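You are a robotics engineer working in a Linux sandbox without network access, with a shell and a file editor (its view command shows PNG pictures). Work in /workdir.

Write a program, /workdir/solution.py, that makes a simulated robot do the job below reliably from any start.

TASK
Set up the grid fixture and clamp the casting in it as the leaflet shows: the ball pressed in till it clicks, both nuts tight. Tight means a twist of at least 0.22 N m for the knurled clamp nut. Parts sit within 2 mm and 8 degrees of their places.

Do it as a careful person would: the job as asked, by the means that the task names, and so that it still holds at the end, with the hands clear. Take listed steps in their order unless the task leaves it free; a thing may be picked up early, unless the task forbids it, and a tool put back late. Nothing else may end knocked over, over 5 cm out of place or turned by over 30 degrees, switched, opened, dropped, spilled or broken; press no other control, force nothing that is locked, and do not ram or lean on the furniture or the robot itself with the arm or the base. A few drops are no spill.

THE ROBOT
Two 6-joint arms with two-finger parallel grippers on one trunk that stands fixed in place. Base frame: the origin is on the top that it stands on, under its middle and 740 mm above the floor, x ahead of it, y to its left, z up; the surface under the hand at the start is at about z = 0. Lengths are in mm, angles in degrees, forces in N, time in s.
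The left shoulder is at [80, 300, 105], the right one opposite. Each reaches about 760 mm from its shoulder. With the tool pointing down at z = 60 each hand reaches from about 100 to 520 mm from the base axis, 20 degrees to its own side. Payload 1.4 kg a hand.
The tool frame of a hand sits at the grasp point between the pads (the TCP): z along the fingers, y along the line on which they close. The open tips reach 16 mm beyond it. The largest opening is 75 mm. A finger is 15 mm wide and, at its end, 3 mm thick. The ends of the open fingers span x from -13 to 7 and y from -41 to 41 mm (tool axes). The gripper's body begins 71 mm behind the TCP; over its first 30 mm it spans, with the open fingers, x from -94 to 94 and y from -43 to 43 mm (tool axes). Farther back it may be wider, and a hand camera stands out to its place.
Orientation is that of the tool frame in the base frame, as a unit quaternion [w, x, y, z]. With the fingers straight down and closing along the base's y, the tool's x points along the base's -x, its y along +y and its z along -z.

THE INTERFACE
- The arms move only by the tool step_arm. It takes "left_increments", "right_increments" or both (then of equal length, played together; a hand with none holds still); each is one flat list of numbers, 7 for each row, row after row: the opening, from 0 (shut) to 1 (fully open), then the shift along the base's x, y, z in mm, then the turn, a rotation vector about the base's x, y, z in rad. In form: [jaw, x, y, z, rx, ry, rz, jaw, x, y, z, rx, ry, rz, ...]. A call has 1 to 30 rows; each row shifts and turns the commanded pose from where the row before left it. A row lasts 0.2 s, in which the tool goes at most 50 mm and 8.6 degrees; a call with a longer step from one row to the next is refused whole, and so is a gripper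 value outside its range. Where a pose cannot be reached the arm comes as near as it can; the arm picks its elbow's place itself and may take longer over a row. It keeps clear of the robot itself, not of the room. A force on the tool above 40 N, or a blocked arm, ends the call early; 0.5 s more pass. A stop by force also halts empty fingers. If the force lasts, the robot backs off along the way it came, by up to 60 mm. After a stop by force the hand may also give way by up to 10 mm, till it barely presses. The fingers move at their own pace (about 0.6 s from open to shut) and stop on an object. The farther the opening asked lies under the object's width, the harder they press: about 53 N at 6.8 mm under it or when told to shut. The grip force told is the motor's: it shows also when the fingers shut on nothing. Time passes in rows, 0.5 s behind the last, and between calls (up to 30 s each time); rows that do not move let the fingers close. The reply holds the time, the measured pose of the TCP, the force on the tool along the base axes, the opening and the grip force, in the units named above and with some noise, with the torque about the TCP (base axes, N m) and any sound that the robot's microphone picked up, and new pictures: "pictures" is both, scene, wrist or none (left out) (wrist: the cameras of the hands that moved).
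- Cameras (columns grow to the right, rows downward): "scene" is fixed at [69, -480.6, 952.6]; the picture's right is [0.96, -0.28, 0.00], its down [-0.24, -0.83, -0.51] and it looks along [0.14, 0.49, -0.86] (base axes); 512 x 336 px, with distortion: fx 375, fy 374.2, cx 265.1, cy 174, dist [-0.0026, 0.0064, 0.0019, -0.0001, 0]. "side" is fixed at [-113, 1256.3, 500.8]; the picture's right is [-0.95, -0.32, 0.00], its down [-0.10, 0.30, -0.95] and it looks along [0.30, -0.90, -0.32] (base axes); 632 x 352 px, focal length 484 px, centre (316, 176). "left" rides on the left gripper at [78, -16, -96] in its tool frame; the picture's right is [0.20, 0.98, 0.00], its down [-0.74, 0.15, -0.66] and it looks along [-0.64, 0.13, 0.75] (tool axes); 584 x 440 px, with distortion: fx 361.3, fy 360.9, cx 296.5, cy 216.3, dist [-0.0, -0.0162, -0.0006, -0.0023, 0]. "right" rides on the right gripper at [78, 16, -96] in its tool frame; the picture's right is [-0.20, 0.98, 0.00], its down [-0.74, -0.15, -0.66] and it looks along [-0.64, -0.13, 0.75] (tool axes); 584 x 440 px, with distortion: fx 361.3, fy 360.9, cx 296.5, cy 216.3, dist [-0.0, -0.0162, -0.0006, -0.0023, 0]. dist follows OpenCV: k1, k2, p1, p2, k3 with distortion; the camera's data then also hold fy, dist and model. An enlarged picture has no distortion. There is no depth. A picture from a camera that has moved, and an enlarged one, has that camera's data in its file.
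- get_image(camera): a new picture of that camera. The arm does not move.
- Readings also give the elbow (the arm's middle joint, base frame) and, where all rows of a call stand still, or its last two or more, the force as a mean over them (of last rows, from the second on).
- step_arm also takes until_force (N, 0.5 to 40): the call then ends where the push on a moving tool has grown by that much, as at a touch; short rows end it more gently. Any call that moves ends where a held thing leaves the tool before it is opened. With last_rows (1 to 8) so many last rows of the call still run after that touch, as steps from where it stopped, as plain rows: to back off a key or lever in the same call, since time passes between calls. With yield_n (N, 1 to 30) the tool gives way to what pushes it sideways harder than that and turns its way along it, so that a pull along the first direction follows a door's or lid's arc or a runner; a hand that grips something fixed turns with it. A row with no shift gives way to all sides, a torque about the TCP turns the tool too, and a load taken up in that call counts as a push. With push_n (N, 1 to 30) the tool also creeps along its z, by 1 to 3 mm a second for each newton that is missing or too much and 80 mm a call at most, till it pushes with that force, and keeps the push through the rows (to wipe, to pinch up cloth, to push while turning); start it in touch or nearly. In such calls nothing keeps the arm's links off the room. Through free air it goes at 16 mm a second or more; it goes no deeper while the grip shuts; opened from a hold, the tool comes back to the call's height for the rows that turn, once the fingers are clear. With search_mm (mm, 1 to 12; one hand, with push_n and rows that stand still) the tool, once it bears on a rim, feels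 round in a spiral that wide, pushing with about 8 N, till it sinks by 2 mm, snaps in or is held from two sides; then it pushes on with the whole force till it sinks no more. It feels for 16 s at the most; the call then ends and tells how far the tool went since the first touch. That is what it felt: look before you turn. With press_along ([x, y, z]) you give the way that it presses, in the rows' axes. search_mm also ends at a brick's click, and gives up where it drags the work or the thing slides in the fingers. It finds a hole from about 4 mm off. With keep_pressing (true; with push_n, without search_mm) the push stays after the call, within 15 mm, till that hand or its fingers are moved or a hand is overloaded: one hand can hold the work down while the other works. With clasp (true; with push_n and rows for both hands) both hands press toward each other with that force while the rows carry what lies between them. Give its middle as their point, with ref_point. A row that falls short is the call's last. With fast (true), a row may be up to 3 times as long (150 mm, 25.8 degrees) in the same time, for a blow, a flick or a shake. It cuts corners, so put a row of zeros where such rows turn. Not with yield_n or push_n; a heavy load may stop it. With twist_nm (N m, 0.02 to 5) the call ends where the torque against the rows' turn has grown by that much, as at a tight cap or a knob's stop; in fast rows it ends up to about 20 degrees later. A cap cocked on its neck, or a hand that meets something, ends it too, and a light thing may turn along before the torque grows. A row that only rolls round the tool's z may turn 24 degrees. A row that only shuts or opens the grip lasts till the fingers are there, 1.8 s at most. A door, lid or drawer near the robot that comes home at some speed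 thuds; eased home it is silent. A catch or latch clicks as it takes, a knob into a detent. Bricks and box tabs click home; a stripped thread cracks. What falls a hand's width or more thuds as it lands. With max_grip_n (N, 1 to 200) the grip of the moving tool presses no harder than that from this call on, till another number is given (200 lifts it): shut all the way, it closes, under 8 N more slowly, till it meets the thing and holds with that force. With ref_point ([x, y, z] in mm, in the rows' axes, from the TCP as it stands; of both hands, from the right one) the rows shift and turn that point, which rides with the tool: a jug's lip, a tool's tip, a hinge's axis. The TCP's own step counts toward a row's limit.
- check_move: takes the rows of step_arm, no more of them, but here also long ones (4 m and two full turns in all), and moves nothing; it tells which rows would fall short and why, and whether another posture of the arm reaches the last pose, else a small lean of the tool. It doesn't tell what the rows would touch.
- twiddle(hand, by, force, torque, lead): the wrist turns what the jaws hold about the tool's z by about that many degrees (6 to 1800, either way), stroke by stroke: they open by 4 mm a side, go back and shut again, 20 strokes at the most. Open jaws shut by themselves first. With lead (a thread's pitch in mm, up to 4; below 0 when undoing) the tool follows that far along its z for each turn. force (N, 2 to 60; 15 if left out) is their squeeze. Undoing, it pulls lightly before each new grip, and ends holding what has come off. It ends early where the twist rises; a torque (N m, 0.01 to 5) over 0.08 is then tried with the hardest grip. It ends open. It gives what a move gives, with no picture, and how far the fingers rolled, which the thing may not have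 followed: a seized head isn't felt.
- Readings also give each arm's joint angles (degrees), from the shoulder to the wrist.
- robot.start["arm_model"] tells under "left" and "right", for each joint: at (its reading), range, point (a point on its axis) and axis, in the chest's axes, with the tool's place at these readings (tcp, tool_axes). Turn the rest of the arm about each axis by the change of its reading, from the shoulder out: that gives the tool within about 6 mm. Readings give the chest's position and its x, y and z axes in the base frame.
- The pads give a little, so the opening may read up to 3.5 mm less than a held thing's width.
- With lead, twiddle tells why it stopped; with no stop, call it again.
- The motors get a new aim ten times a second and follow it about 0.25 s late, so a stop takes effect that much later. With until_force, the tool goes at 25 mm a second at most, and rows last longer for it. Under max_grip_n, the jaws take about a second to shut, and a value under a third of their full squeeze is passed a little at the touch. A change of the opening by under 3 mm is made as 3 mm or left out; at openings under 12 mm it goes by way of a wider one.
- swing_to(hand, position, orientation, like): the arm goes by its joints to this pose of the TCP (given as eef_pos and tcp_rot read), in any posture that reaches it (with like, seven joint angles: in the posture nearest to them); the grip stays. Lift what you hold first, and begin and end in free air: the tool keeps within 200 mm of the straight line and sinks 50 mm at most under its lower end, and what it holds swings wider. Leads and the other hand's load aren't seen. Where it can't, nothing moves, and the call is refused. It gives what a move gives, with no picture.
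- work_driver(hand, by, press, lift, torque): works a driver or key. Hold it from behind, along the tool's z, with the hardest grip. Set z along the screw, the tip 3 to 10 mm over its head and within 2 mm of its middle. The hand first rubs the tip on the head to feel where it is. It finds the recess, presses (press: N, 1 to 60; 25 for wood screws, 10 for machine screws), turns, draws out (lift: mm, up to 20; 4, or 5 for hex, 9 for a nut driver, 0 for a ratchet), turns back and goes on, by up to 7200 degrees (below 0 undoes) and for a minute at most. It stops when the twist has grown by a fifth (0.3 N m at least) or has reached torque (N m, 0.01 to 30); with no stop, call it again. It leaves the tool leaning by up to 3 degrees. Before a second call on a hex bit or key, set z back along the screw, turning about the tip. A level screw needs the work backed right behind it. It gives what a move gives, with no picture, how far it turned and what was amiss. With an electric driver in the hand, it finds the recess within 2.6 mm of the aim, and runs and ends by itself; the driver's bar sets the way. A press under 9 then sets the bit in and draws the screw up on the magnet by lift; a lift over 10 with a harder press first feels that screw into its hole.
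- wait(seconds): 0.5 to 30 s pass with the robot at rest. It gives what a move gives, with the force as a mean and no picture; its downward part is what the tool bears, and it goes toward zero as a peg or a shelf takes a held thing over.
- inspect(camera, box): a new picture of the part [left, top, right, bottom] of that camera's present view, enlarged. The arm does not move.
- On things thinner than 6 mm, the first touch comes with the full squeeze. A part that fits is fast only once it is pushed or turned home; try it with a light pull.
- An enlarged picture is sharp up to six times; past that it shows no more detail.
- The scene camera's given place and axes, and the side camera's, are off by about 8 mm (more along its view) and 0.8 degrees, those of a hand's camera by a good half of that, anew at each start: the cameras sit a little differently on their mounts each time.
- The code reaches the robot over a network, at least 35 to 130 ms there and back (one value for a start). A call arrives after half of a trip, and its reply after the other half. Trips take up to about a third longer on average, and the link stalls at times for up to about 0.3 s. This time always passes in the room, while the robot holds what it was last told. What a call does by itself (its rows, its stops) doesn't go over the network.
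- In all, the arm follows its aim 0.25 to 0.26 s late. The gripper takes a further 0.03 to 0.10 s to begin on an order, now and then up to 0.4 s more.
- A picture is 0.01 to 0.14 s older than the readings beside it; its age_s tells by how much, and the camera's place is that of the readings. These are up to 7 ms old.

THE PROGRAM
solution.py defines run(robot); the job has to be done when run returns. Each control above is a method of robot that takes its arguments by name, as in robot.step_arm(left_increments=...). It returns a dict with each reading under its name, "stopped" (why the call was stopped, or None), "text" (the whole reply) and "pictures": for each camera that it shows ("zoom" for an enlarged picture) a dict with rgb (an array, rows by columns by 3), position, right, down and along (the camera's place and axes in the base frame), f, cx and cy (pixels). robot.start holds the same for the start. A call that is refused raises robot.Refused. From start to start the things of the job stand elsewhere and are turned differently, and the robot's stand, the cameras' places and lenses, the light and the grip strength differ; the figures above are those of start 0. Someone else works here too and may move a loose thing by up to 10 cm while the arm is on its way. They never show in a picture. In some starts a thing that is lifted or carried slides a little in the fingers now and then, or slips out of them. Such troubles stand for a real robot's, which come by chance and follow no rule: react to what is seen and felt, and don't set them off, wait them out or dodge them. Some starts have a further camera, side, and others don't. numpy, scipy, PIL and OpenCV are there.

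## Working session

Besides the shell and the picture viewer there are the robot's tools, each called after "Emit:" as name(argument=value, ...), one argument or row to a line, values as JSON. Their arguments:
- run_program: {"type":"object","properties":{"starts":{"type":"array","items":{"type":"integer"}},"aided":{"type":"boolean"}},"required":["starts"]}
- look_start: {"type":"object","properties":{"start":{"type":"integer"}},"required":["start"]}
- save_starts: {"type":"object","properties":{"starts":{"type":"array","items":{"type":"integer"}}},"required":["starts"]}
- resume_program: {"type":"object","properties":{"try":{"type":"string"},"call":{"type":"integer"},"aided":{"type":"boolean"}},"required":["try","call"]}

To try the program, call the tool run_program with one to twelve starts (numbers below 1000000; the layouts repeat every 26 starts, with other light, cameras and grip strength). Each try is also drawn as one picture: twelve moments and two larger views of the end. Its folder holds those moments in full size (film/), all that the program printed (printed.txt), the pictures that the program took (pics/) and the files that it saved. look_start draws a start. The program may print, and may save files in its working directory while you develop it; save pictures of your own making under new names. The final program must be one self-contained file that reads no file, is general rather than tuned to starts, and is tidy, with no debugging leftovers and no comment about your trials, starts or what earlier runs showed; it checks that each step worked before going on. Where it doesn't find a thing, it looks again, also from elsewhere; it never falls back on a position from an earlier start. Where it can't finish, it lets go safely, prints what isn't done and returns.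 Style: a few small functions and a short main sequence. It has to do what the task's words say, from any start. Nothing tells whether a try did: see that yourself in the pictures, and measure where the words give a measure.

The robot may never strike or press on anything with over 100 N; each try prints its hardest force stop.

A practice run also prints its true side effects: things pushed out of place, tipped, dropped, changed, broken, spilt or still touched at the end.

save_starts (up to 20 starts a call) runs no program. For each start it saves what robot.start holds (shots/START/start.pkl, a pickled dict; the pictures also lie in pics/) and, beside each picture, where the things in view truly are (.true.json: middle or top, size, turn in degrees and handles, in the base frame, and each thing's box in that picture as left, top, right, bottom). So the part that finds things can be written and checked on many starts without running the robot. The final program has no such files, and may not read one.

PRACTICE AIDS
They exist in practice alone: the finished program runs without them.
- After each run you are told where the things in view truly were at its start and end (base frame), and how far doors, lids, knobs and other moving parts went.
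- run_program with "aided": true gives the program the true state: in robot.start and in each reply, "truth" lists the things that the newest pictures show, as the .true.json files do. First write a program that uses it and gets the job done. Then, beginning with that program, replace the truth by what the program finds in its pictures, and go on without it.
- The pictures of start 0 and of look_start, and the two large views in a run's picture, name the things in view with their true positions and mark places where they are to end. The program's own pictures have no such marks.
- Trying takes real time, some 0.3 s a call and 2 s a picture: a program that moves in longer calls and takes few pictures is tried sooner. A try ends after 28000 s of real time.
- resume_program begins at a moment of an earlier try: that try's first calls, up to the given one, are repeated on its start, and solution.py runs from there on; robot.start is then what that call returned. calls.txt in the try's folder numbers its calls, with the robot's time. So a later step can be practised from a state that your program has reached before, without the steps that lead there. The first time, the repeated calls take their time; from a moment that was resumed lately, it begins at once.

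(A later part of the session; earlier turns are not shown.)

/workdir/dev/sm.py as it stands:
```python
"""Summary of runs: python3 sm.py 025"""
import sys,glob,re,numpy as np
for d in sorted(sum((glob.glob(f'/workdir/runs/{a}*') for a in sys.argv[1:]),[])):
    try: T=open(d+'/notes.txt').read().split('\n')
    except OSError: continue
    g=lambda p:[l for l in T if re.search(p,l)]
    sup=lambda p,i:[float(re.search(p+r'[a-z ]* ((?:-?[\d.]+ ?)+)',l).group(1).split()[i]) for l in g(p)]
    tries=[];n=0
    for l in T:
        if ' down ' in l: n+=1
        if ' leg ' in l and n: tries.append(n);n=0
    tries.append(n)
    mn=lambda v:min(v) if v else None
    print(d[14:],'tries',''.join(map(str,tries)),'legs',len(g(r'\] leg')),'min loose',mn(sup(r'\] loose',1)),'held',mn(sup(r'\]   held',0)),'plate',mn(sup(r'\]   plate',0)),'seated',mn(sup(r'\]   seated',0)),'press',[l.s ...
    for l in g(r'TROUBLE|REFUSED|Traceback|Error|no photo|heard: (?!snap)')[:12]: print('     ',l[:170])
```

Emit:
run_program(
  starts=[1,3,5,6,7,11,12,13,14,15],
)

```text
start 1: the program ran to its end; ended at 1946 s after 967 calls; force stops 0; side effects: none; picture: runs/030_start1/film.png
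truly, at the start (base frame, mm): yellow rest pad middle [471.0, 132.0, 14.0], turned -147.0 degrees; yellow rest pad middle [447.0, 271.0, 11.0], turned -112.0 degrees; yellow rest pad middle [232.0, 205.0, 14.0], turned 47.0 degrees; blue locating pin middle [328.0, 427.0, 21.0], turned -89.0 degrees; blue locating pin middle [215.0, 325.0, 21.0], turned 108.0 degrees; red heel post middle [236.0, 137.0, 22.0], turned -90.0 degrees; red heel post middle [422.0, 225.0, 22.0], turned 171.0 degrees; bearing cover casting middle [419.0, -295.0, 13.0], turned 133.0 degrees; black strap clamp middle [146.0, -206.0, 6.0], turned -61.0 degrees; black strap clamp middle [184.0, 53.0, 6.0], turned 42.0 degrees; green tooling ball middle [331.0, 143.0, 9.0], turned -156.0 degrees; knurled clamp nut middle [162.0, -281.0, 10.0], turned -103.0 degrees; knurled clamp nut middle [336.0, -461.0, 10.0], turned -135.0 degrees; locator block middle [330.0, 260.0, 9.0], turned -90.0 degrees; fixture leaflet middle [604.0, 80.0, 133.0], turned -91.0 degrees
truly, at the end (base frame, mm): yellow rest pad middle [350.0, 25.0, 22.0], turned -135.0 degrees; yellow rest pad middle [350.0, -95.0, 22.0], turned 146.0 degrees; yellow rest pad middle [320.0, -35.0, 22.0], turned 28.0 degrees; blue locating pin middle [380.0, -5.0, 29.0], turned -163.0 degrees; blue locating pin middle [380.0, -65.0, 29.0], turned 10.0 degrees; red heel post middle [350.0, 85.0, 30.0], turned 11.0 degrees; red heel post middle [350.0, -155.0, 30.0], turned 97.0 degrees; bearing cover casting middle [350.0, -35.0, 49.0], turned -90.0 degrees; black strap clamp middle [350.0, 59.0, 49.0], turned -90.0 degrees; black strap clamp middle [350.0, -129.0, 49.0], turned 90.0 degrees; green tooling ball middle [290.0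, -125.0, 32.0], turned -78.0 degrees; knurled clamp nut middle [350.0, 55.0, 65.0], turned -157.0 degrees; knurled clamp nut middle [350.0, -125.0, 65.0], turned -118.0 degrees; locator block middle [330.0, 260.0, 9.0], turned -90.0 degrees
The fixture is set up and the casting is clamped.
calls 967 real 2387 cpu 201

start 3: the program ran to its end; ended at 1986 s after 903 calls; force stops 0; side effects: none; picture: runs/030_start3/film.png
truly, at the start (base frame, mm): yellow rest pad middle [472.0, 233.0, 14.0], turned -140.0 degrees; yellow rest pad middle [185.0, 307.0, 14.0], turned 146.0 degrees; yellow rest pad middle [485.0, 170.0, 14.0], turned 110.0 degrees; blue locating pin middle [377.0, -221.0, 21.0], turned 149.0 degrees; blue locating pin middle [161.0, 109.0, 21.0], turned 82.0 degrees; red heel post middle [116.0, -28.0, 22.0], turned -171.0 degrees; red heel post middle [234.0, -12.0, 22.0], turned 41.0 degrees; bearing cover casting middle [339.0, -402.0, 13.0], turned -174.0 degrees; black strap clamp middle [302.0, -245.0, 6.0], turned 56.0 degrees; black strap clamp middle [119.0, -116.0, 6.0], turned 101.0 degrees; green tooling ball middle [428.0, 137.0, 9.0], turned 51.0 degrees; knurled clamp nut middle [517.0, -98.0, 10.0], turned 88.0 degrees; knurled clamp nut middle [230.0, -369.0, 10.0], turned -79.0 degrees; locator block middle [330.0, 260.0, 9.0], turned -90.0 degrees; fixture leaflet middle [669.0, -50.0, 133.0], turned -86.0 degrees
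truly, at the end (base frame, mm): yellow rest pad middle [320.0, -35.0, 22.0], turned 179.0 degrees; yellow rest pad middle [350.0, -95.0, 22.0], turned 163.0 degrees; yellow rest pad middle [350.0, 25.0, 22.0], turned 48.0 degrees; blue locating pin middle [380.0, -5.0, 29.0], turned -151.0 degrees; blue locating pin middle [380.0, -65.0, 29.0], turned 40.0 degrees; red heel post middle [350.0, -155.0, 30.0], turned 47.0 degrees; red heel post middle [350.0, 85.0, 30.0], turned -161.0 degrees; bearing cover casting middle [350.0, -35.0, 49.0], turned -90.0 degrees; black strap clamp middle [349.0, -129.0, 49.0], turned 90.0 degrees; black strap clamp middle [350.0, 59.0, 49.0], turned -90.0 degrees; green tooling ball middle [290.0, -125.0, 32.0], turned 130.0 degrees; knurled clamp nut middle [350.0, 55.0, 65.0], turned 73.0 degrees; knurled clamp nut middle [350.0, -125.0, 65.0], turned -43.0 degrees; locator block middle [330.0, 260.0, 9.0], turned -90.0 degrees
The fixture is set up and the casting is clamped.
calls 903 real 2381 cpu 216

start 5: the program ran to its end; ended at 1860 s after 794 calls; force stops 0; side effects: none; picture: runs/030_start5/film.png
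truly, at the start (base frame, mm): yellow rest pad middle [463.0, 328.0, 14.0], turned -111.0 degrees; yellow rest pad middle [260.0, 368.0, 14.0], turned -136.0 degrees; yellow rest pad middle [231.0, 169.0, 14.0], turned -97.0 degrees; blue locating pin middle [290.0, 153.0, 21.0], turned 146.0 degrees; blue locating pin middle [209.0, 86.0, 21.0], turned -6.0 degrees; red heel post middle [441.0, 182.0, 22.0], turned -159.0 degrees; red heel post middle [298.0, 423.0, 22.0], turned 173.0 degrees; bearing cover casting middle [453.0, -356.0, 13.0], turned -67.0 degrees; black strap clamp middle [244.0, -339.0, 6.0], turned 38.0 degrees; black strap clamp middle [136.0, -33.0, 6.0], turned -51.0 degrees; green tooling ball middle [507.0, 26.0, 9.0], turned 65.0 degrees; knurled clamp nut middle [99.0, -129.0, 10.0], turned 128.0 degrees; knurled clamp nut middle [179.0, -421.0, 10.0], turned 36.0 degrees; locator block middle [349.0, 284.0, 9.0], turned -95.0 degrees; fixture leaflet middle [656.0, -37.0, 133.0], turned -93.0 degrees
truly, at the end (base frame, mm): yellow rest pad middle [350.0, 25.0, 22.0], turned 178.0 degrees; yellow rest pad middle [350.0, -95.0, 22.0], turned -179.0 degrees; yellow rest pad middle [320.0, -35.0, 22.0], turned -108.0 degrees; blue locating pin middle [380.0, -65.0, 29.0], turned 122.0 degrees; blue locating pin middle [380.0, -5.0, 29.0], turned -37.0 degrees; red heel post middle [350.0, -155.0, 30.0], turned 126.0 degrees; red heel post middle [350.0, 85.0, 30.0], turned -148.0 degrees; bearing cover casting middle [350.0, -35.0, 49.0], turned -91.0 degrees; black strap clamp middle [349.0, -129.0, 49.0], turned 90.0 degrees; black strap clamp middle [350.0, 58.0, 49.0], turned -89.0 degrees; green tooling ball middle [290.0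, -125.0, 32.0], turned 179.0 degrees; knurled clamp nut middle [350.0, -125.0, 65.0], turned 45.0 degrees; knurled clamp nut middle [350.0, 55.0, 65.0], turned 126.0 degrees; locator block middle [349.0, 284.0, 9.0], turned -95.0 degrees
The fixture is set up and the casting is clamped.
calls 794 real 2177 cpu 149

start 6: the program ran to its end; ended at 1826 s after 802 calls; force stops 0; side effects: none; picture: runs/030_start6/film.png
truly, at the start (base frame, mm): yellow rest pad middle [115.0, 25.0, 14.0], turned 105.0 degrees; yellow rest pad middle [210.0, 81.0, 14.0], turned 104.0 degrees; yellow rest pad middle [205.0, -70.0, 14.0], turned 7.0 degrees; blue locating pin middle [146.0, 80.0, 21.0], turned 37.0 degrees; blue locating pin middle [426.0, 121.0, 21.0], turned 119.0 degrees; red heel post middle [462.0, -11.0, 22.0], turned -168.0 degrees; red heel post middle [221.0, 238.0, 22.0], turned -98.0 degrees; bearing cover casting middle [197.0, -370.0, 13.0], turned -105.0 degrees; black strap clamp middle [106.0, -495.0, 6.0], turned -175.0 degrees; black strap clamp middle [209.0, -203.0, 6.0], turned -43.0 degrees; green tooling ball middle [330.0, 48.0, 9.0], turned 96.0 degrees; knurled clamp nut middle [404.0, -348.0, 10.0], turned 114.0 degrees; knurled clamp nut middle [387.0, -565.0, 10.0], turned 5.0 degrees; locator block middle [330.0, 160.0, 9.0], turned -90.0 degrees; fixture leaflet middle [622.0, -118.0, 133.0], turned -85.0 degrees
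truly, at the end (base frame, mm): yellow rest pad middle [350.0, -195.0, 22.0], turned 84.0 degrees; yellow rest pad middle [320.0, -135.0, 22.0], turned -24.0 degrees; blue locating pin middle [380.0, -165.0, 29.0], turned -25.0 degrees; blue locating pin middle [380.0, -105.0, 29.0], turned 99.0 degrees; red heel post middle [350.0, -255.0, 30.0], turned 79.0 degrees; red heel post middle [350.0, -15.0, 30.0], turned -19.0 degrees; bearing cover casting middle [350.0, -136.0, 49.0], turned -90.0 degrees; black strap clamp middle [350.0, -229.0, 49.0], turned 90.0 degrees; black strap clamp middle [350.0, -41.0, 49.0], turned -90.0 degrees; green tooling ball middle [290.0, -225.0, 32.0], turned -78.0 degrees; knurled clamp nut middle [350.0, -225.0, 65.0], turned 92.0 degrees; knurled clamp nut middle [350.0, -45.0, 65.0], turned 41.0 degrees; planet gear middle [365.0, 802.0, 12.0], turned -90.0 degrees; washer board middle [275.0, 867.0, 8.0], turned -90.0 degrees
The fixture is set up and the casting is clamped.
calls 802 real 2125 cpu 151

start 7: the program ran to its end; ended at 1816 s after 823 calls; force stops 0; side effects: none; picture: runs/030_start7/film.png
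truly, at the start (base frame, mm): yellow rest pad middle [469.0, 143.0, 14.0], turned 71.0 degrees; yellow rest pad middle [409.0, 134.0, 14.0], turned 24.0 degrees; yellow rest pad middle [319.0, 118.0, 14.0], turned -35.0 degrees; blue locating pin middle [495.0, -87.0, 21.0], turned 31.0 degrees; blue locating pin middle [141.0, 263.0, 21.0], turned 179.0 degrees; red heel post middle [300.0, 469.0, 22.0], turned -80.0 degrees; red heel post middle [236.0, 208.0, 22.0], turned 109.0 degrees; bearing cover casting middle [413.0, -330.0, 13.0], turned -46.0 degrees; black strap clamp middle [427.0, -213.0, 6.0], turned -164.0 degrees; black strap clamp middle [277.0, -392.0, 6.0], turned 148.0 degrees; green tooling ball middle [173.0, 71.0, 9.0], turned 159.0 degrees; knurled clamp nut middle [158.0, -285.0, 10.0], turned -110.0 degrees; knurled clamp nut middle [206.0, -130.0, 10.0], turned -50.0 degrees; locator block middle [330.0, 260.0, 9.0], turned -90.0 degrees; fixture leaflet middle [626.0, -63.0, 133.0], turned -88.0 degrees
truly, at the end (base frame, mm): yellow rest pad middle [320.0, -35.0, 22.0], turned 41.0 degrees; yellow rest pad middle [350.0, 25.0, 22.0], turned -66.0 degrees; yellow rest pad middle [350.0, -95.0, 22.0], turned -36.0 degrees; blue locating pin middle [380.0, -5.0, 29.0], turned -142.0 degrees; red heel post middle [350.0, 85.0, 30.0], turned -61.0 degrees; red heel post middle [350.0, -155.0, 30.0], turned 129.0 degrees; bearing cover casting middle [350.0, -35.0, 49.0], turned -90.0 degrees; black strap clamp middle [350.0, -129.0, 49.0], turned 90.0 degrees; black strap clamp middle [350.0, 58.0, 49.0], turned -89.0 degrees; green tooling ball middle [290.0, -125.0, 32.0], turned 55.0 degrees; knurled clamp nut middle [350.0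, 55.0, 65.0], turned 57.0 degrees; knurled clamp nut middle [350.0, -125.0, 65.0], turned -78.0 degrees; locator block middle [330.0, 260.0, 9.0], turned -90.0 degrees
The fixture is set up and the casting is clamped.
calls 823 real 2112 cpu 172

start 11: the program ran to its end; ended at 1977 s after 857 calls; force stops 0; side effects: none; picture: runs/030_start11/film.png
truly, at the start (base frame, mm): yellow rest pad middle [493.0, 54.0, 14.0], turned -49.0 degrees; yellow rest pad middle [244.0, 76.0, 14.0], turned 173.0 degrees; yellow rest pad middle [216.0, -123.0, 14.0], turned 137.0 degrees; blue locating pin middle [426.0, 231.0, 21.0], turned -156.0 degrees; blue locating pin middle [191.0, 37.0, 21.0], turned -135.0 degrees; red heel post middle [116.0, 147.0, 22.0], turned 31.0 degrees; red heel post middle [457.0, 123.0, 22.0], turned 140.0 degrees; bearing cover casting middle [415.0, -347.0, 13.0], turned 71.0 degrees; black strap clamp middle [294.0, -361.0, 6.0], turned -67.0 degrees; black strap clamp middle [251.0, -474.0, 6.0], turned 125.0 degrees; green tooling ball middle [134.0, 14.0, 9.0], turned 66.0 degrees; knurled clamp nut middle [341.0, -500.0, 10.0], turned 70.0 degrees; knurled clamp nut middle [503.0, -469.0, 10.0], turned 117.0 degrees; locator block middle [330.0, 210.0, 9.0], turned -90.0 degrees; fixture leaflet middle [656.0, -40.0, 133.0], turned -82.0 degrees
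truly, at the end (base frame, mm): yellow rest pad middle [350.0, -25.0, 22.0], turned 28.0 degrees; yellow rest pad middle [320.0, -85.0, 22.0], turned 126.0 degrees; blue locating pin middle [380.0, -55.0, 29.0], turned 163.0 degrees; blue locating pin middle [380.0, -115.0, 29.0], turned -177.0 degrees; red heel post middle [350.0, 35.0, 30.0], turned 161.0 degrees; red heel post middle [350.0, -205.0, 30.0], turned 139.0 degrees; bearing cover casting middle [350.0, -86.0, 49.0], turned -90.0 degrees; black strap clamp middle [349.0, -179.0, 49.0], turned 90.0 degrees; black strap clamp middle [350.0, 8.0, 49.0], turned -89.0 degrees; green tooling ball middle [290.0, -175.0, 32.0], turned -18.0 degrees; knurled clamp nut middle [350.0, -175.0, 65.0], turned 80.0 degrees; knurled clamp nut middle [350.0, 5.0, 65.0], turned 133.0 degrees; locator block middle [330.0, 210.0, 9.0], turned -90.0 degrees
The fixture is set up and the casting is clamped.
calls 857 real 2251 cpu 185

start 12: the program ran to its end; ended at 2109 s after 916 calls; force stops 0; side effects: none; picture: runs/030_start12/film.png
truly, at the start (base frame, mm): yellow rest pad middle [428.0, 147.0, 14.0], turned 31.0 degrees; yellow rest pad middle [177.0, -89.0, 14.0], turned 174.0 degrees; yellow rest pad middle [209.0, 49.0, 14.0], turned 28.0 degrees; blue locating pin middle [211.0, -188.0, 21.0], turned -17.0 degrees; blue locating pin middle [468.0, 18.0, 21.0], turned -49.0 degrees; red heel post middle [204.0, -147.0, 22.0], turned 52.0 degrees; red heel post middle [437.0, 247.0, 22.0], turned 9.0 degrees; bearing cover casting middle [420.0, -398.0, 13.0], turned 150.0 degrees; black strap clamp middle [257.0, -445.0, 6.0], turned -169.0 degrees; black strap clamp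 middle [381.0, -574.0, 6.0], turned 8.0 degrees; green tooling ball middle [330.0, 30.0, 9.0], turned 175.0 degrees; knurled clamp nut middle [112.0, -492.0, 10.0], turned 115.0 degrees; knurled clamp nut middle [278.0, -339.0, 10.0], turned 108.0 degrees; locator block middle [330.0, 160.0, 9.0], turned -90.0 degrees; fixture leaflet middle [636.0, -79.0, 133.0], turned -102.0 degrees
truly, at the end (base frame, mm): yellow rest pad middle [350.0, -75.0, 22.0], turned -51.0 degrees; yellow rest pad middle [320.0, -135.0, 22.0], turned 151.0 degrees; yellow rest pad middle [350.0, -195.0, 22.0], turned -146.0 degrees; blue locating pin middle [380.0, -105.0, 29.0], turned 109.0 degrees; blue locating pin middle [380.0, -165.0, 29.0], turned -40.0 degrees; red heel post middle [350.0, -15.0, 30.0], turned 80.0 degrees; red heel post middle [350.0, -255.0, 30.0], turned 167.0 degrees; bearing cover casting middle [350.0, -135.0, 49.0], turned -90.0 degrees; black strap clamp middle [350.0, -42.0, 49.0], turned -89.0 degrees; black strap clamp middle [350.0, -229.0, 49.0], turned 91.0 degrees; green tooling ball middle [290.0, -225.0, 32.0], turned -120.0 degrees; knurled clamp nut middle [350.0, -45.0, 65.0], turned 177.0 degrees; knurled clamp nut middle [350.0, -225.0, 65.0], turned 93.0 degrees
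The fixture is set up and the casting is clamped.
calls 916 real 2422 cpu 251

start 13: the program ran to its end; ended at 1827 s after 806 calls; force stops 0; side effects: none; picture: runs/030_start13/film.png
truly, at the start (base frame, mm): yellow rest pad middle [212.0, 583.0, 14.0], turned 131.0 degrees; yellow rest pad middle [169.0, 219.0, 14.0], turned -115.0 degrees; yellow rest pad middle [479.0, 468.0, 14.0], turned 125.0 degrees; blue locating pin middle [567.0, 512.0, 21.0], turned 6.0 degrees; blue locating pin middle [236.0, 411.0, 21.0], turned 99.0 degrees; red heel post middle [501.0, 268.0, 22.0], turned 54.0 degrees; red heel post middle [441.0, 225.0, 22.0], turned 70.0 degrees; bearing cover casting middle [152.0, 101.0, 13.0], turned 150.0 degrees; black strap clamp middle [497.0, 151.0, 6.0], turned 49.0 degrees; black strap clamp middle [178.0, -48.0, 6.0], turned 31.0 degrees; green tooling ball middle [467.0, 386.0, 9.0], turned -83.0 degrees; knurled clamp nut middle [290.0, -185.0, 10.0], turned -63.0 degrees; knurled clamp nut middle [430.0, -115.0, 10.0], turned 136.0 degrees; locator block middle [330.0, 460.0, 9.0], turned -90.0 degrees
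truly, at the end (base frame, mm): yellow rest pad middle [320.0, 165.0, 22.0], turned 41.0 degrees; yellow rest pad middle [350.0, 225.0, 22.0], turned -177.0 degrees; yellow rest pad middle [350.0, 105.0, 22.0], turned 54.0 degrees; blue locating pin middle [380.0, 135.0, 29.0], turned -64.0 degrees; blue locating pin middle [380.0, 195.0, 29.0], turned 57.0 degrees; red heel post middle [350.0, 45.0, 30.0], turned -36.0 degrees; red heel post middle [350.0, 285.0, 30.0], turned 129.0 degrees; bearing cover casting middle [350.0, 166.0, 49.0], turned -91.0 degrees; black strap clamp middle [350.0, 259.0, 49.0], turned -89.0 degrees; black strap clamp middle [349.0, 71.0, 49.0], turned 90.0 degrees; green tooling ball middle [290.0, 75.0, 32.0], turned 173.0 degrees; knurled clamp nut middle [350.0, 75.0, 65.0], turned -85.0 degrees; knurled clamp nut middle [350.0, 255.0, 65.0], turned 139.0 degrees; locator block middle [330.0, 460.0, 9.0], turned -90.0 degrees
The fixture is set up and the casting is clamped.
calls 806 real 2019 cpu 122

start 14: the program ran to its end; ended at 1893 s after 896 calls; force stops 0; side effects: none; picture: runs/030_start14/film.png
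truly, at the start (base frame, mm): yellow rest pad middle [114.0, 178.0, 14.0], turned -3.0 degrees; yellow rest pad middle [228.0, 164.0, 14.0], turned -126.0 degrees; yellow rest pad middle [296.0, -190.0, 14.0], turned 13.0 degrees; blue locating pin middle [105.0, -58.0, 21.0], turned -29.0 degrees; blue locating pin middle [116.0, -9.0, 21.0], turned -77.0 degrees; red heel post middle [293.0, 95.0, 22.0], turned -179.0 degrees; red heel post middle [236.0, -188.0, 22.0], turned -96.0 degrees; bearing cover casting middle [330.0, -314.0, 13.0], turned 0.0 degrees; black strap clamp middle [450.0, -411.0, 6.0], turned 14.0 degrees; black strap clamp middle [379.0, -522.0, 6.0], turned 108.0 degrees; green tooling ball middle [477.0, -21.0, 9.0], turned -46.0 degrees; knurled clamp nut middle [629.0, -523.0, 10.0], turned 131.0 degrees; knurled clamp nut middle [575.0, -391.0, 10.0], turned 105.0 degrees; locator block middle [191.0, 64.0, 9.0], turned -45.0 degrees; fixture leaflet middle [604.0, 74.0, 133.0], turned -48.0 degrees
truly, at the end (base frame, mm): yellow rest pad middle [456.0, -173.0, 22.0], turned -146.0 degrees; yellow rest pad middle [371.0, -88.0, 22.0], turned -140.0 degrees; yellow rest pad middle [392.0, -152.0, 22.0], turned -1.0 degrees; blue locating pin middle [456.0, -131.0, 29.0], turned -101.0 degrees; blue locating pin middle [413.0, -88.0, 29.0], turned -130.0 degrees; red heel post middle [498.0, -216.0, 30.0], turned 88.0 degrees; red heel post middle [329.0, -46.0, 30.0], turned -9.0 degrees; bearing cover casting middle [413.0, -131.0, 49.0], turned -45.0 degrees; black strap clamp middle [347.0, -65.0, 49.0], turned -45.0 degrees; black strap clamp middle [480.0, -197.0, 49.0], turned 135.0 degrees; green tooling ball middle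 [435.0, -237.0, 32.0], turned -121.0 degrees; knurled clamp nut middle [477.0, -194.0, 65.0], turned 114.0 degrees; knurled clamp nut middle [350.0, -67.0, 65.0], turned 105.0 degrees
The fixture is set up and the casting is clamped.
calls 896 real 2151 cpu 139

start 15: the program ran to its end; ended at 1862 s after 814 calls; force stops 0; side effects: none; picture: runs/030_start15/film.png
truly, at the start (base frame, mm): yellow rest pad middle [464.0, 449.0, 14.0], turned -11.0 degrees; yellow rest pad middle [65.0, 95.0, 14.0], turned 147.0 degrees; yellow rest pad middle [346.0, 193.0, 14.0], turned -175.0 degrees; blue locating pin middle [148.0, 159.0, 21.0], turned -126.0 degrees; blue locating pin middle [188.0, 153.0, 21.0], turned 150.0 degrees; red heel post middle [527.0, 162.0, 22.0], turned -58.0 degrees; red heel post middle [487.0, 210.0, 22.0], turned -140.0 degrees; bearing cover casting middle [508.0, -298.0, 13.0], turned -160.0 degrees; black strap clamp middle [203.0, -108.0, 6.0], turned -49.0 degrees; black strap clamp middle [515.0, 74.0, 6.0], turned 138.0 degrees; green tooling ball middle [225.0, 62.0, 9.0], turned 11.0 degrees; knurled clamp nut middle [281.0, -227.0, 10.0], turned 34.0 degrees; knurled clamp nut middle [267.0, -291.0, 10.0], turned 49.0 degrees; locator block middle [330.0, 310.0, 9.0], turned -90.0 degrees; fixture leaflet middle [674.0, 16.0, 133.0], turned -88.0 degrees
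truly, at the end (base frame, mm): yellow rest pad middle [320.0, 15.0, 22.0], turned -82.0 degrees; yellow rest pad middle [350.0, 75.0, 22.0], turned 136.0 degrees; yellow rest pad middle [350.0, -45.0, 22.0], turned -175.0 degrees; blue locating pin middle [380.0, -15.0, 29.0], turned -156.0 degrees; blue locating pin middle [380.0, 45.0, 29.0], turned 150.0 degrees; red heel post middle [350.0, -105.0, 30.0], turned -126.0 degrees; red heel post middle [350.0, 135.0, 30.0], turned -49.0 degrees; bearing cover casting middle [350.0, 15.0, 49.0], turned -90.0 degrees; black strap clamp middle [350.0, 109.0, 49.0], turned -89.0 degrees; black strap clamp middle [349.0, -78.0, 49.0], turned 90.0 degrees; green tooling ball middle [290.0, -75.0, 32.0], turned -34.0 degrees; knurled clamp nut middle [350.0, 105.0, 65.0], turned 26.0 degrees; knurled clamp nut middle [350.0, -75.0, 65.0], turned 50.0 degrees; locator block middle [330.0, 310.0, 9.0], turned -90.0 degrees
The fixture is set up and the casting is clamped.
calls 814 real 2216 cpu 138
```

```bash
cd /workdir/dev && cp -r src src_v5 && python3 sm.py 030; for d in ../runs/030_*; do echo $d $(grep -c "snap" $d/notes.txt) $(grep "firm" $d/notes.txt | awk '{if ($5>0.28) printf "%s ", $5}'); done; ls ../runs/030_start1; cat ../runs/030_start1/printed.txt
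```

```text
030_start1 tries 1112111111111 legs 19 min loose 0.0 held 0.47 plate 0.92 seated 0.66 press ['15.0'] stock 13
      [226 0] TROUBLE the rest pad is no longer where it was
      [487 1060] TROUBLE the right arm: a pose was out of reach
030_start11 tries 1161111111111 legs 16 min loose 0.59 held 0.55 plate 0.95 seated 0.72 press ['20.0'] stock 13
030_start12 tries 1111111711111 legs 22 min loose 0.64 held 0.4 plate 0.89 seated 0.67 press ['15.0'] stock 13
      [179 328] TROUBLE the right arm: stopped in row 4 (right hand): the held thing left the tool; the commanded pose is now the measured one
      [263 543] TROUBLE the right arm: stopped in row 7 (right hand): the held thing left the tool; the commanded pose is now the measured one
      [450 943] TROUBLE the left arm: stopped in row 4 (left hand): the held thing left the tool; the commanded pose is now the measured one
      [481 0] TROUBLE the tooling ball is no longer where it was
030_start13 tries 1111111211211 legs 14 min loose 0.65 held 0.38 plate 0.97 seated 0.58 press ['15.0'] stock 13
      [349 701] TROUBLE the left arm: a pose was out of reach
030_start14 tries 1111111111111 legs 17 min loose 0.6 held 0.42 plate 0.0 seated 0.7 press ['15.0'] stock 13
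      [203 362] TROUBLE the left arm: a pose was out of reach
      [390 0] TROUBLE the tooling ball is no longer where it was
      [850 1817] TROUBLE the right arm: a pose was out of reach
      [867 1846] TROUBLE the right arm: a pose was out of reach
030_start15 tries 1111111111111 legs 14 min loose 0.68 held 0.42 plate 0.98 seated 0.64 press ['15.0'] stock 13
030_start3 tries 2111112311111 legs 18 min loose 0.55 held 0.44 plate 0.91 seated 0.61 press ['17.5'] stock 13
      [210 0] TROUBLE the rest pad is no longer where it was
      [256 0] TROUBLE the rest pad is no longer where it was
030_start5 tries 1111111121111 legs 15 min loose 0.57 held 0.42 plate 0.97 seated 0.63 press ['17.5'] stock 13
      [425 942] TROUBLE the right arm: stopped in row 4 (right hand): the held thing left the tool; the commanded pose is now the measured one
030_start6 tries 1111121211111 legs 16 min loose 0.61 held 0.53 plate 0.97 seated 0.7 press ['15.0'] stock 13
      [475 1015] TROUBLE the left arm: stopped in row 4 (left hand): the held thing left the tool; the commanded pose is now the measured one
030_start7 tries 1121111111111 legs 17 min loose 0.55 held 0.36 plate 0.98 seated 0.62 press ['17.5'] stock 14
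      [261 518] TROUBLE the left arm: stopped in row 13 (left hand): the arm was blocked (arm near the robot's body); the commanded pose is now the measured one
      [351 0] TROUBLE the tooling ball is no longer where it was
../runs/030_start1 1 0.3 0.4 0.47 0.34 0.39
../runs/030_start11 1 0.29 0.34 0.4 0.7 0.34 0.38 0.52
../runs/030_start12 1 0.3 0.3 0.4 0.43 0.35 0.36 0.51 0.53
../runs/030_start13 1 0.29 0.36 0.46 0.35 0.51 0.3 0.41 0.34 0.41
../runs/030_start14 1 0.34 0.41 0.55 0.3 0.36 0.42 0.54 0.44 0.38
../runs/030_start15 1 0.35 0.38 0.49 0.3 0.32 0.39 0.34 0.47
../runs/030_start3 1 0.31 0.33 0.37 0.5 0.31 0.41 0.52
../runs/030_start5 1 0.3 0.35 0.44 0.42 0.3 0.38 0.44
../runs/030_start6 1 0.33 0.37 0.48 0.36 0.44 0.53
../runs/030_start7 1 0.29 0.34 0.4 0.38 0.3 0.33 0.47 0.58
calls.txt
film
film.png
log.pkl
notes.txt
pics
printed.txt
solution.py
The fixture is set up and the casting is clamped.
calls 967 real 2387 cpu 201
```

View /workdir/runs/030_start14/film.png

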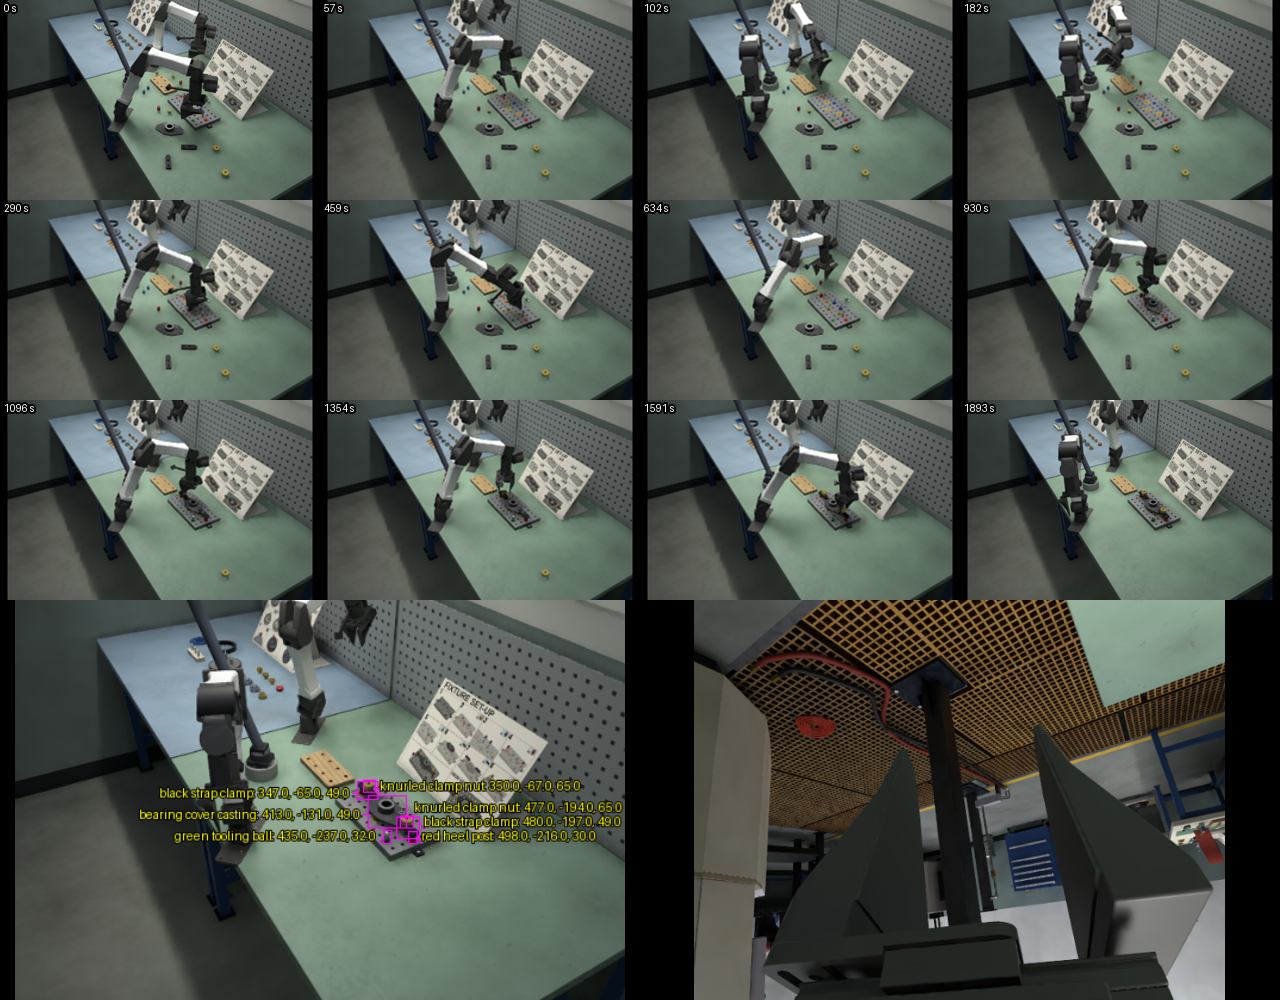

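```bash
cd /workdir/runs && show(){ echo "=== $1 $2"; grep -n "" 030_start$1/notes.txt | grep -B$3 -A$4 "^[0-9]*:\[$2 .*TROUBLE" | cut -d: -f2- | cut -c1-330; }; show 1 487 5 6; show 13 349 5 5; show 14 203 5 5; show 14 850 7 16; show 7 261 5 6
```

```text
=== 1 487
[483 0]   seated strap clamp 0.91 208 [ 0.18 -0.63 -0.52  0.15 -0.43 -0.32] [0.91 0.91 0.89 0.28]
[484 0]   > check_move None ['every row is in reach']
[484 0] leg strap clamp 23.0 right from [ 138.9  -200.23    7.07] 1 tilt 15 to [341.05  59.99  43.  ] 1 tilt 15 span 24
[485 0]   > check_move None ['every row is in reach']
[487 1060]   > step_arm None ["right hand out of reach, approached as far as the arm can: row 2 (row 2: the arm would meet the robot's body; short by 5.0 mm and 2.0 degrees)"]
[487 1060] TROUBLE the right arm: a pose was out of reach
[490 0]   > check_move None ["right hand would fall short: row 13, 14, 15, 16, 17, 18, 19, 20, 21, 22, 23, 24, 25, 26, 27, 28, 29, 30 (row 13: the arm would meet the robot's body; short by 8.0 mm and 1.0 degrees; no clear posture reaches the last pose from here; it does with the tool turned by [-14.0, 25.0, 10.0] degrees about t
[491 0]   > check_move None ["right hand would fall short: row 12, 13, 14, 15, 16, 17, 18, 19, 20, 21, 22, 23, 24, 25, 26, 27, 28, 29, 30 (row 12: the arm would meet the robot's body; short by 6.0 mm and 2.0 degrees; no clear posture reaches the last pose from here; it does with the tool turned by [-14.0, 3.0, 4.0] degrees about
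[492 0]   > check_move None ["right hand would fall short: row 12, 13, 14, 15, 16, 17, 18, 19, 20, 21, 22, 23, 24, 25, 26, 27, 28, 29, 30 (row 12: the arm would meet the robot's body; short by 11.0 mm and 4.0 degrees; no clear posture reaches the last pose from here; it does with the tool turned by [-14.0, 3.0, 5.0] degrees abou
[493 0]   > check_move None ["right hand would fall short: row 12, 13, 14, 15, 16, 17, 18, 19, 20, 21, 22, 23, 24, 25, 26, 27, 28, 29, 30 (row 12: the arm would meet the robot's body; short by 8.0 mm and 3.0 degrees; no clear posture reaches the last pose from here; it does with the tool turned by [-14.0, 3.0, 5.0] degrees about
[494 0]   > check_move None ["right hand would fall short: row 12, 13, 14, 15, 16, 17, 18, 19, 20, 21, 22, 23, 24, 25, 26, 27, 28, 29, 30 (row 12: the arm would meet the robot's body; short by 13.0 mm and 5.0 degrees; no clear posture reaches the last pose from here; it does with the tool turned by [-6.0, 10.0, 9.0] degrees abou
[495 0]   > check_move None ["right hand would fall short: row 13, 14, 15, 16, 17, 18, 19, 20, 21, 22, 23, 24, 25, 26, 27, 28, 29, 30 (row 13: the arm would meet the robot's body; short by 3.0 mm and 0.0 degrees; no clear posture reaches the last pose from here; it does with the tool turned by [-9.0, 27.0, 10.0] degrees about th
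=== 13 349
[338 0]   plate 1.0 392 [ 0.02 -1.6   1.75  0.07 -0.09 -0.32]
[339 677]   > step_arm None ['left hand out of reach, approached as far as the arm can: row 3 (row 3: joint 4 at its end (1 is at the shoulder); short by 5.0 mm and 6.0 degrees)']
[341 0]   > check_move None ['every row is in reach']
[342 0]   > check_move None ['every row is in reach']
[346 0]   held 0.42 95 [ 6.68  0.01 -0.73 -0.65 18.64 -0.85]
[349 701] TROUBLE the left arm: a pose was out of reach
[349 701] leg tooling ball 37.0 left from [475.19 381.89   9.78] 0 tilt 45 to [295.05  71.47  22.  ] 1 tilt 45 span 18
[350 0]   > check_move None ['every row is in reach']
[354 0] loose tooling ball 0.45 0.79 [ 9.83  2.77 -0.3  -0.06 -0.01  0.47]
[355 714]   at grip 36 [-0.13  0.58  1.91 -0.12 -0.26  0.09] [-1.3  0.5  0.2]
[358 0]   > check_move None ['every row is in reach']
=== 14 203
[199 0]   > check_move None ["left hand would fall short: row 6, 7, 8, 16, 17, 18, 19, 20, 21, 22, 23, 24, 25, 26 (row 6: the arm would meet the robot's body; short by 36.0 mm and 6.0 degrees; another posture of the arm reaches the last pose)"]
[200 0]   > check_move None ['every row is in reach']
[200 0] leg rest pad 36.0 left from [102.33 179.44  20.91] 1 tilt 40 to [ 456.67 -161.18   22.  ] 1 tilt 40 span 22
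[201 0]   > check_move None ['every row is in reach']
[203 362]   > step_arm None ["left hand out of reach, approached as far as the arm can: row 2 (row 2: the arm would meet the robot's body; short by 4.0 mm and 1.0 degrees)"]
[203 362] TROUBLE the left arm: a pose was out of reach
[206 0]   > check_move None ["left hand would fall short: row 7, 8, 14, 15, 16, 17, 18, 19, 20, 21, 22, 23, 24, 25, 26, 27, 28, 29, 30 (row 7: the arm would meet the robot's body; short by 4.0 mm and 2.0 degrees; no clear posture reaches the last pose from here; it does with the tool turned by [18.0, 22.0, 10.0] degrees about th
[207 0]   > check_move None ["left hand would fall short: row 13, 14, 15, 16, 17, 18, 19, 20, 21, 22, 23, 24, 25, 26, 27, 28, 29, 30 (row 13: the arm would meet the robot's body; short by 7.0 mm and 0.0 degrees; no clear posture reaches the last pose from here; it does with the tool turned by [11.0, -2.0, 10.0] degrees about the
[208 0]   > check_move None ["left hand would fall short: row 15, 16, 17, 18, 19, 20, 21, 22, 23, 24, 25, 26, 27, 28, 29, 30 (row 15: the arm would meet the robot's body; short by 6.0 mm and 0.0 degrees; no clear posture reaches the last pose from here; it does with the tool turned by [27.0, -8.0, -10.0] degrees about the base a
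[209 0]   > check_move None ['every row is in reach']
[212 0]   > check_move None ['every row is in reach']
=== 14 850
[844 1810]     firm 21 0.18 [-0.88  0.04  0.12  0.28 -0.17  1.64] 30.4
[845 1811]     firm 22 0.22 [-0.89 -0.04  0.08  0.25 -0.07  1.89] 30.0
[846 1812]     firm 23 0.24 [-0.66 -0.79  0.12  0.21  0.12  2.28] 30.0
[847 1813]     firm 24 0.3 [-0.69 -0.75  0.11  0.07 -0.17  2.57] 30.0
[848 1814]     firm 25 0.36 [-1.08  0.09 -0.07 -0.03 -0.01  2.7 ] 30.0
[849 1816]     firm 26 0.42 [-0.94 -0.53 -0.01  0.07 -0.07  3.06] 30.0
[850 1817]   > step_arm None ["right hand out of reach, approached as far as the arm can: row 1 (row 1: the arm can't take that pose from this posture; short by 0.0 mm and 3.0 degrees)"]
[850 1817] TROUBLE the right arm: a pose was out of reach
[853 0]   > check_move None ['every row is in reach']
[857 0]   plate 0.99 327 [-0.24 -0.62 -0.16 -0.   -0.04 -0.3 ]
[858 0]   seated clamp nut 0.83 221 [-0.42  0.   -5.77  0.26 -0.29 -0.  ] [0.83 0.27 0.23 0.21]
[858 0] stroke right 27 20.0
[859 0]   > check_move None ['every row is in reach']
[862 0]   plate 0.99 119 [ 0.59  0.66  0.43  0.12 -0.12 -0.07]
[863 0]   seated clamp nut 0.87 233 [ 0.06 -0.24 -6.95  0.03 -0.01 -0.  ] [0.87 0.12 0.22 0.06]
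[866 1844]     firm 3 0.54 [ 0.15  1.56 -0.63 -0.08 -0.    3.62] 30.4
[867 1846]   > step_arm None ["right hand out of reach, approached as far as the arm can: row 1 (row 1: the arm can't take that pose from this posture; short by 0.0 mm and 3.0 degrees)"]
[867 1846] TROUBLE the right arm: a pose was out of reach
[870 0]   > check_move None ['every row is in reach']
[874 0]   plate 1.0 416 [ 1.1  -0.48 -0.2  -0.08 -0.2   0.05]
[875 0]   seated clamp nut 0.92 249 [ 0.04 -0.24 -6.13  0.19 -0.3  -0.  ] [0.92 0.9  0.19 0.17]
[875 0] stroke right 27 20.0
[876 0]   > check_move None ['every row is in reach']
[879 0]   plate 0.98 124 [ 0.94  0.68  0.24  0.08 -0.3  -0.05]
=== 7 261
[257 0]   > check_move None ['every row is in reach']
[259 0]   > check_move None ['every row is in reach']
[259 0] leg locating pin 23.0 left from [143.03 262.93  20.94] 1 tilt 20 to [381.82  -9.71  22.  ] 1 tilt 20 span 18
[260 0]   > check_move None ['every row is in reach']
[261 518]   > step_arm stopped in row 13 (left hand): the arm was blocked (arm near the robot's body); the commanded pose is now the measured one ['stops so far: 1', "stopped in row 13 (left hand): the arm was blocked (arm near the robot's body); the commanded pose is now the measured one"]
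[261 518] TROUBLE the left arm: stopped in row 13 (left hand): the arm was blocked (arm near the robot's body); the commanded pose is now the measured one
[262 519]   > step_arm None ['stops so far: 1']
[263 522]   > step_arm None ['stops so far: 1']
[264 0]   > check_move None ["left hand would fall short: row 12, 29, 30 (row 12: the arm would meet the robot's body; short by 5.0 mm and 1.0 degrees; no clear posture reaches the last pose from here; it does with the tool turned by [-27.0, 10.0, 9.0] degrees about the base axes)"]
[265 0]   > check_move None ["left hand would fall short: row 12, 13, 28, 29, 30 (row 12: the arm would meet the robot's body; short by 6.0 mm and 2.0 degrees; no clear posture reaches the last pose from here; it does with the tool turned by [25.0, 13.0, -9.0] degrees about the base axes)"]
[266 0]   > check_move None ["left hand would fall short: row 12, 13, 14, 26, 27, 28, 29, 30 (row 12: the arm would meet the robot's body; short by 8.0 mm and 3.0 degrees; no clear posture reaches the last pose from here)"]
[267 0]   > check_move None ["left hand would fall short: row 12, 13, 14, 15, 16, 17, 24, 25, 26, 27, 28, 29, 30 (row 12: the arm would meet the robot's body; short by 11.0 mm and 3.0 degrees; no clear posture reaches the last pose from here)"]
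```

```bash
cd /workdir/runs && show(){ echo "=== $1 $2"; grep -n "" 030_start$1/notes.txt | grep -B$3 -A$4 "^[0-9]*:\[$2 .*TROUBLE" | cut -d: -f2- | cut -c1-230; }; show 14 390 8 8; show 7 351 8 8; show 12 481 14 8; show 3 210 6 6; show 3 256 6 6; show 1 226 8 6; grep -B3 -A3 "plate 0.0" 030_start14/notes.txt | cut -c1-200
```

```text
=== 14 390
[374 0]   > check_move None ['every row is in reach']
[375 0]   > check_move None ['every row is in reach']
[378 0]   held 0.74 283 [ 0.85 -0.31 -1.97 -0.14  0.64 -0.26]
[381 745] leg tooling ball 34.0 right from [ 184.12 -111.11    9.  ] 0 tilt 35 to [ 437.48 -225.46   22.  ] 1 tilt 55 span 18
[382 0]   > check_move None ['every row is in reach']
[383 0]   > check_move None ['every row is in reach']
[384 0]   > check_move None ['every row is in reach']
[387 0]   > check_move None ['every row is in reach']
[390 0] TROUBLE the tooling ball is no longer where it was
[390 0] leg tooling ball 38.0 right from [ 174.69 -118.71    8.39] 0 tilt 35 to [ 437.48 -225.46   22.  ] 1 tilt 55 span 18
[391 0]   > check_move None ['every row is in reach']
[395 0] loose tooling ball 0.48 0.73 [-0.47  0.14 -0.42 -0.32 -0.34  0.04]
[396 778]   at grip 35 [ 0.52 -0.47  0.17  0.1  -0.18 -0.12] [ 0.4 -0.2  0.8]
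[399 0]   > check_move None ['every row is in reach']
[400 0]   > check_move None ['every row is in reach']
[401 0]   > check_move None ['every row is in reach']
[402 0]   > check_move None ['every row is in reach']
=== 7 351
[344 0]   seated heel post 0.67 178 [ 0.05  0.21 -0.24  0.22  0.24 -0.  ] [0.67 0.67 0.31 0.28]
[345 0]   > check_move None ['every row is in reach']
[345 0] leg tooling ball 57.0 right from [178.61  66.7    8.56] 0 tilt 2 to [137.6  82.4   9. ] 0 tilt 0 span 18
[346 0]   > check_move None ['every row is in reach']
[347 0]   > check_move None ['every row is in reach']
[348 0]   > check_move None ['every row is in reach']
[349 711]   > step_arm None ['stops so far: 1']
[350 715]   > step_arm None ['stops so far: 1']
[351 0] TROUBLE the tooling ball is no longer where it was
[352 0]   > check_move None ['every row is in reach']
[353 741]   > step_arm None ['stops so far: 1']
[354 0]   > check_move None ['every row is in reach']
[354 0] leg tooling ball 60.0 left from [173.35 133.95   8.88] 0 tilt 6 to [203.63 201.84   9.  ] 0 tilt 5 span 18
[355 0]   > check_move None ['every row is in reach']
[356 746]   > step_arm None ['stops so far: 1']
[357 750]   > step_arm None ['stops so far: 1']
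[359 0] loose tooling ball 0.6 0.62 [ 0.36  1.65 -0.78  0.1   0.04 -0.28]
=== 12 481
[450 943] TROUBLE the left arm: stopped in row 4 (left hand): the held thing left the tool; the commanded pose is now the measured one
[453 0]   > check_move None ['every row is in reach']
[456 0] leg tooling ball 149.0 left from [345.34  30.74   8.99] 0 tilt 20 to [147.83  98.     9.  ] 0 tilt 5 span 18
[457 0]   > check_move None ['every row is in reach']
[461 0] loose tooling ball 0.71 0.73 [-0.2  -0.37 -2.62  0.44 -0.31 -0.3 ]
[461 0] leg tooling ball 308.0 left from [345.11  30.39   6.3 ] 0 tilt 18 to [212.78  95.43   9.  ] 0 tilt 15 span 18
[462 0]   > check_move None ['every row is in reach']
[466 0] loose tooling ball 0.6 0.78 [-0.64  0.29  1.03 -0.2   0.15  0.32]
[467 999]   at grip 24 [-0.72 -1.12  2.33  0.01 -0.27  0.04] [-0.5 -0.5 -0.5]
[470 0]   > check_move None ['every row is in reach']
[473 0]   held 0.73 264 [-1.58  0.07  0.51 -0.04  1.74 -0.03]
[477 0]   > check_move None ['every row is in reach']
[477 0] leg tooling ball 37.0 left from [207.64  90.68   9.  ] 0 tilt 35 to [ 289.65 -237.87   22.  ] 1 tilt 55 span 18
[478 0]   > check_move None ['every row is in reach']
[481 0] TROUBLE the tooling ball is no longer where it was
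[482 0]   > check_move None ['every row is in reach']
[482 0] leg tooling ball 37.0 left from [201.91  96.89   8.28] 0 tilt 35 to [ 289.65 -237.87   22.  ] 1 tilt 55 span 18
[483 0]   > check_move None ['every row is in reach']
[487 0] loose tooling ball 0.91 0.81 [-0.21 -0.37 -0.61 -0.52  0.56 -0.18]
[488 0]   > check_move None ['every row is in reach']
[489 1038]   at grip 34 [ 0.7   0.29  0.08 -0.09  0.27  0.26] [-0.1  0.2  0.7]
[492 0]   > check_move None ['every row is in reach']
[493 0]   > check_move None ['every row is in reach']
=== 3 210
[203 0]   plate 1.0 475 [ 0.34 -1.02 -0.34  0.01 -0.25  0.12]
[204 0]   seated rest pad 0.79 169 [-0.13 -0.12  0.62 -0.41 -0.33  0.  ] [0.79 0.79 0.81 0.26]
[205 0]   > check_move None ['every row is in reach']
[205 0] leg rest pad 21.0 left from [197.25 304.92  20.9 ] 1 tilt 20 to [ 349.42 -103.7    22.  ] 1 tilt 20 span 22
[206 0]   > check_move None ['every row is in reach']
[207 0]   > check_move None ['every row is in reach']
[210 0] TROUBLE the rest pad is no longer where it was
[213 0]   > check_move None ['every row is in reach']
[214 0]   > check_move None ['every row is in reach']
[214 0] leg rest pad 124.0 left from [168.7  376.02   6.23] -1 tilt 35 to [309.35  62.56  33.  ] 0 tilt 55 span 22
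[215 0]   > check_move None ["left hand would fall short: row 15, 16, 17, 18, 19, 20, 21, 22, 23, 24, 25, 26, 27, 28, 29, 30 (row 15: the arm would meet the robot's body; short by 3.0 mm and 4.0 degrees; another posture of the arm
[216 0]   > check_move None ["left hand would fall short: row 16, 17, 18, 19, 20, 21, 22, 23, 24, 25, 26, 27, 28, 29, 30 (row 16: the arm would meet the robot's body; short by 14.0 mm and 17.0 degrees; another posture of the arm r
[217 0]   > check_move None ["left hand would fall short: row 16, 17, 18, 19, 20, 21, 22, 23, 24, 25, 26, 27, 28, 29, 30 (row 16: the arm would meet the robot's body; short by 14.0 mm and 17.0 degrees; another posture of the arm r
=== 3 256
[244 0]   > check_move None ['every row is in reach']
[245 0]   > check_move None ['every row is in reach']
[248 0]   held 0.86 286 [ 0.95 -0.37 -1.97 -0.2   0.22 -0.06]
[251 463] leg rest pad 65.0 left from [314.15  57.47  33.  ] 0 tilt 10 to [208.41 200.63  11.  ] 0 tilt 10 span 27.7
[252 0]   > check_move None ['every row is in reach']
[253 0]   > check_move None ['every row is in reach']
[256 0] TROUBLE the rest pad is no longer where it was
[257 0]   > check_move None ['every row is in reach']
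[259 0]   > check_move None ['every row is in reach']
[259 0] leg rest pad 73.0 right from [320.36  61.09  33.12] 0 tilt 10 to [141.66 142.59  11.  ] 0 tilt 20 span 27.7
[260 0]   > check_move None ['every row is in reach']
[264 0] loose rest pad 0.69 0.71 [-0.36  0.32  0.95  0.67  0.57  1.67]
[265 539]   at grip 41 [-0.19 -0.78 -3.69 -0.5  -0.   -0.16] [-1.3 -0.6 -0.3]
=== 1 226
[208 0]   > check_move None ['every row is in reach']
[209 0]   > check_move None ['every row is in reach']
[213 0]   held 0.66 214 [-0.53  0.34  0.74  0.39 -0.44  1.89]
[217 0]   > check_move None ['every row is in reach']
[220 0]   > check_move None ['every row is in reach']
[220 0] leg rest pad 31.0 right from [124.58 139.09  11.  ] 0 tilt 45 to [343.76 -89.99  22.  ] 1 tilt 45 span 22
[221 0]   > check_move None ['every row is in reach']
[226 0] loose rest pad 0.45 0.0 [ 0.  0.  0.  0.  0. -0.]
[226 0] TROUBLE the rest pad is no longer where it was
[227 0]   > check_move None ['every row is in reach']
[231 0]   > check_move None ['every row is in reach']
[232 0]   > check_move None ['every row is in reach']
[232 0] leg rest pad 67.0 right from [124.18  50.37  10.98] 0 tilt 20 to [192.7  -32.71  11.  ] 0 tilt 10 span 27.7
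[233 0]   > check_move None ['every row is in reach']
[237 0] loose rest pad 0.63 0.63 [-1.01 -0.9   0.69 -1.72  0.43  1.39]
[696 1464]   over [ 0.2   0.59  0.38  0.13 -0.09 -0.03]
[697 1469]   down [-0.94  0.51  0.21 -0.07  0.05  0.16] [-0.7  0.   2.6]
[698 1473]   home [ 0.16 -0.73  0.81  0.09 -0.13  0.1 ] [-1.7 -0.1 -2.7]
[701 0]   plate 0.0 0 [0. 0. 0. 0. 0. 0.]
[702 0]   seated clamp nut 0.87 237 [ 0.86 -0.33  1.53  0.43 -0.49  0.  ] [0.87 0.87 0.87 0.14]
[702 0] stroke right 27 20.0
[703 0]   > check_move None ['every row is in reach']
```

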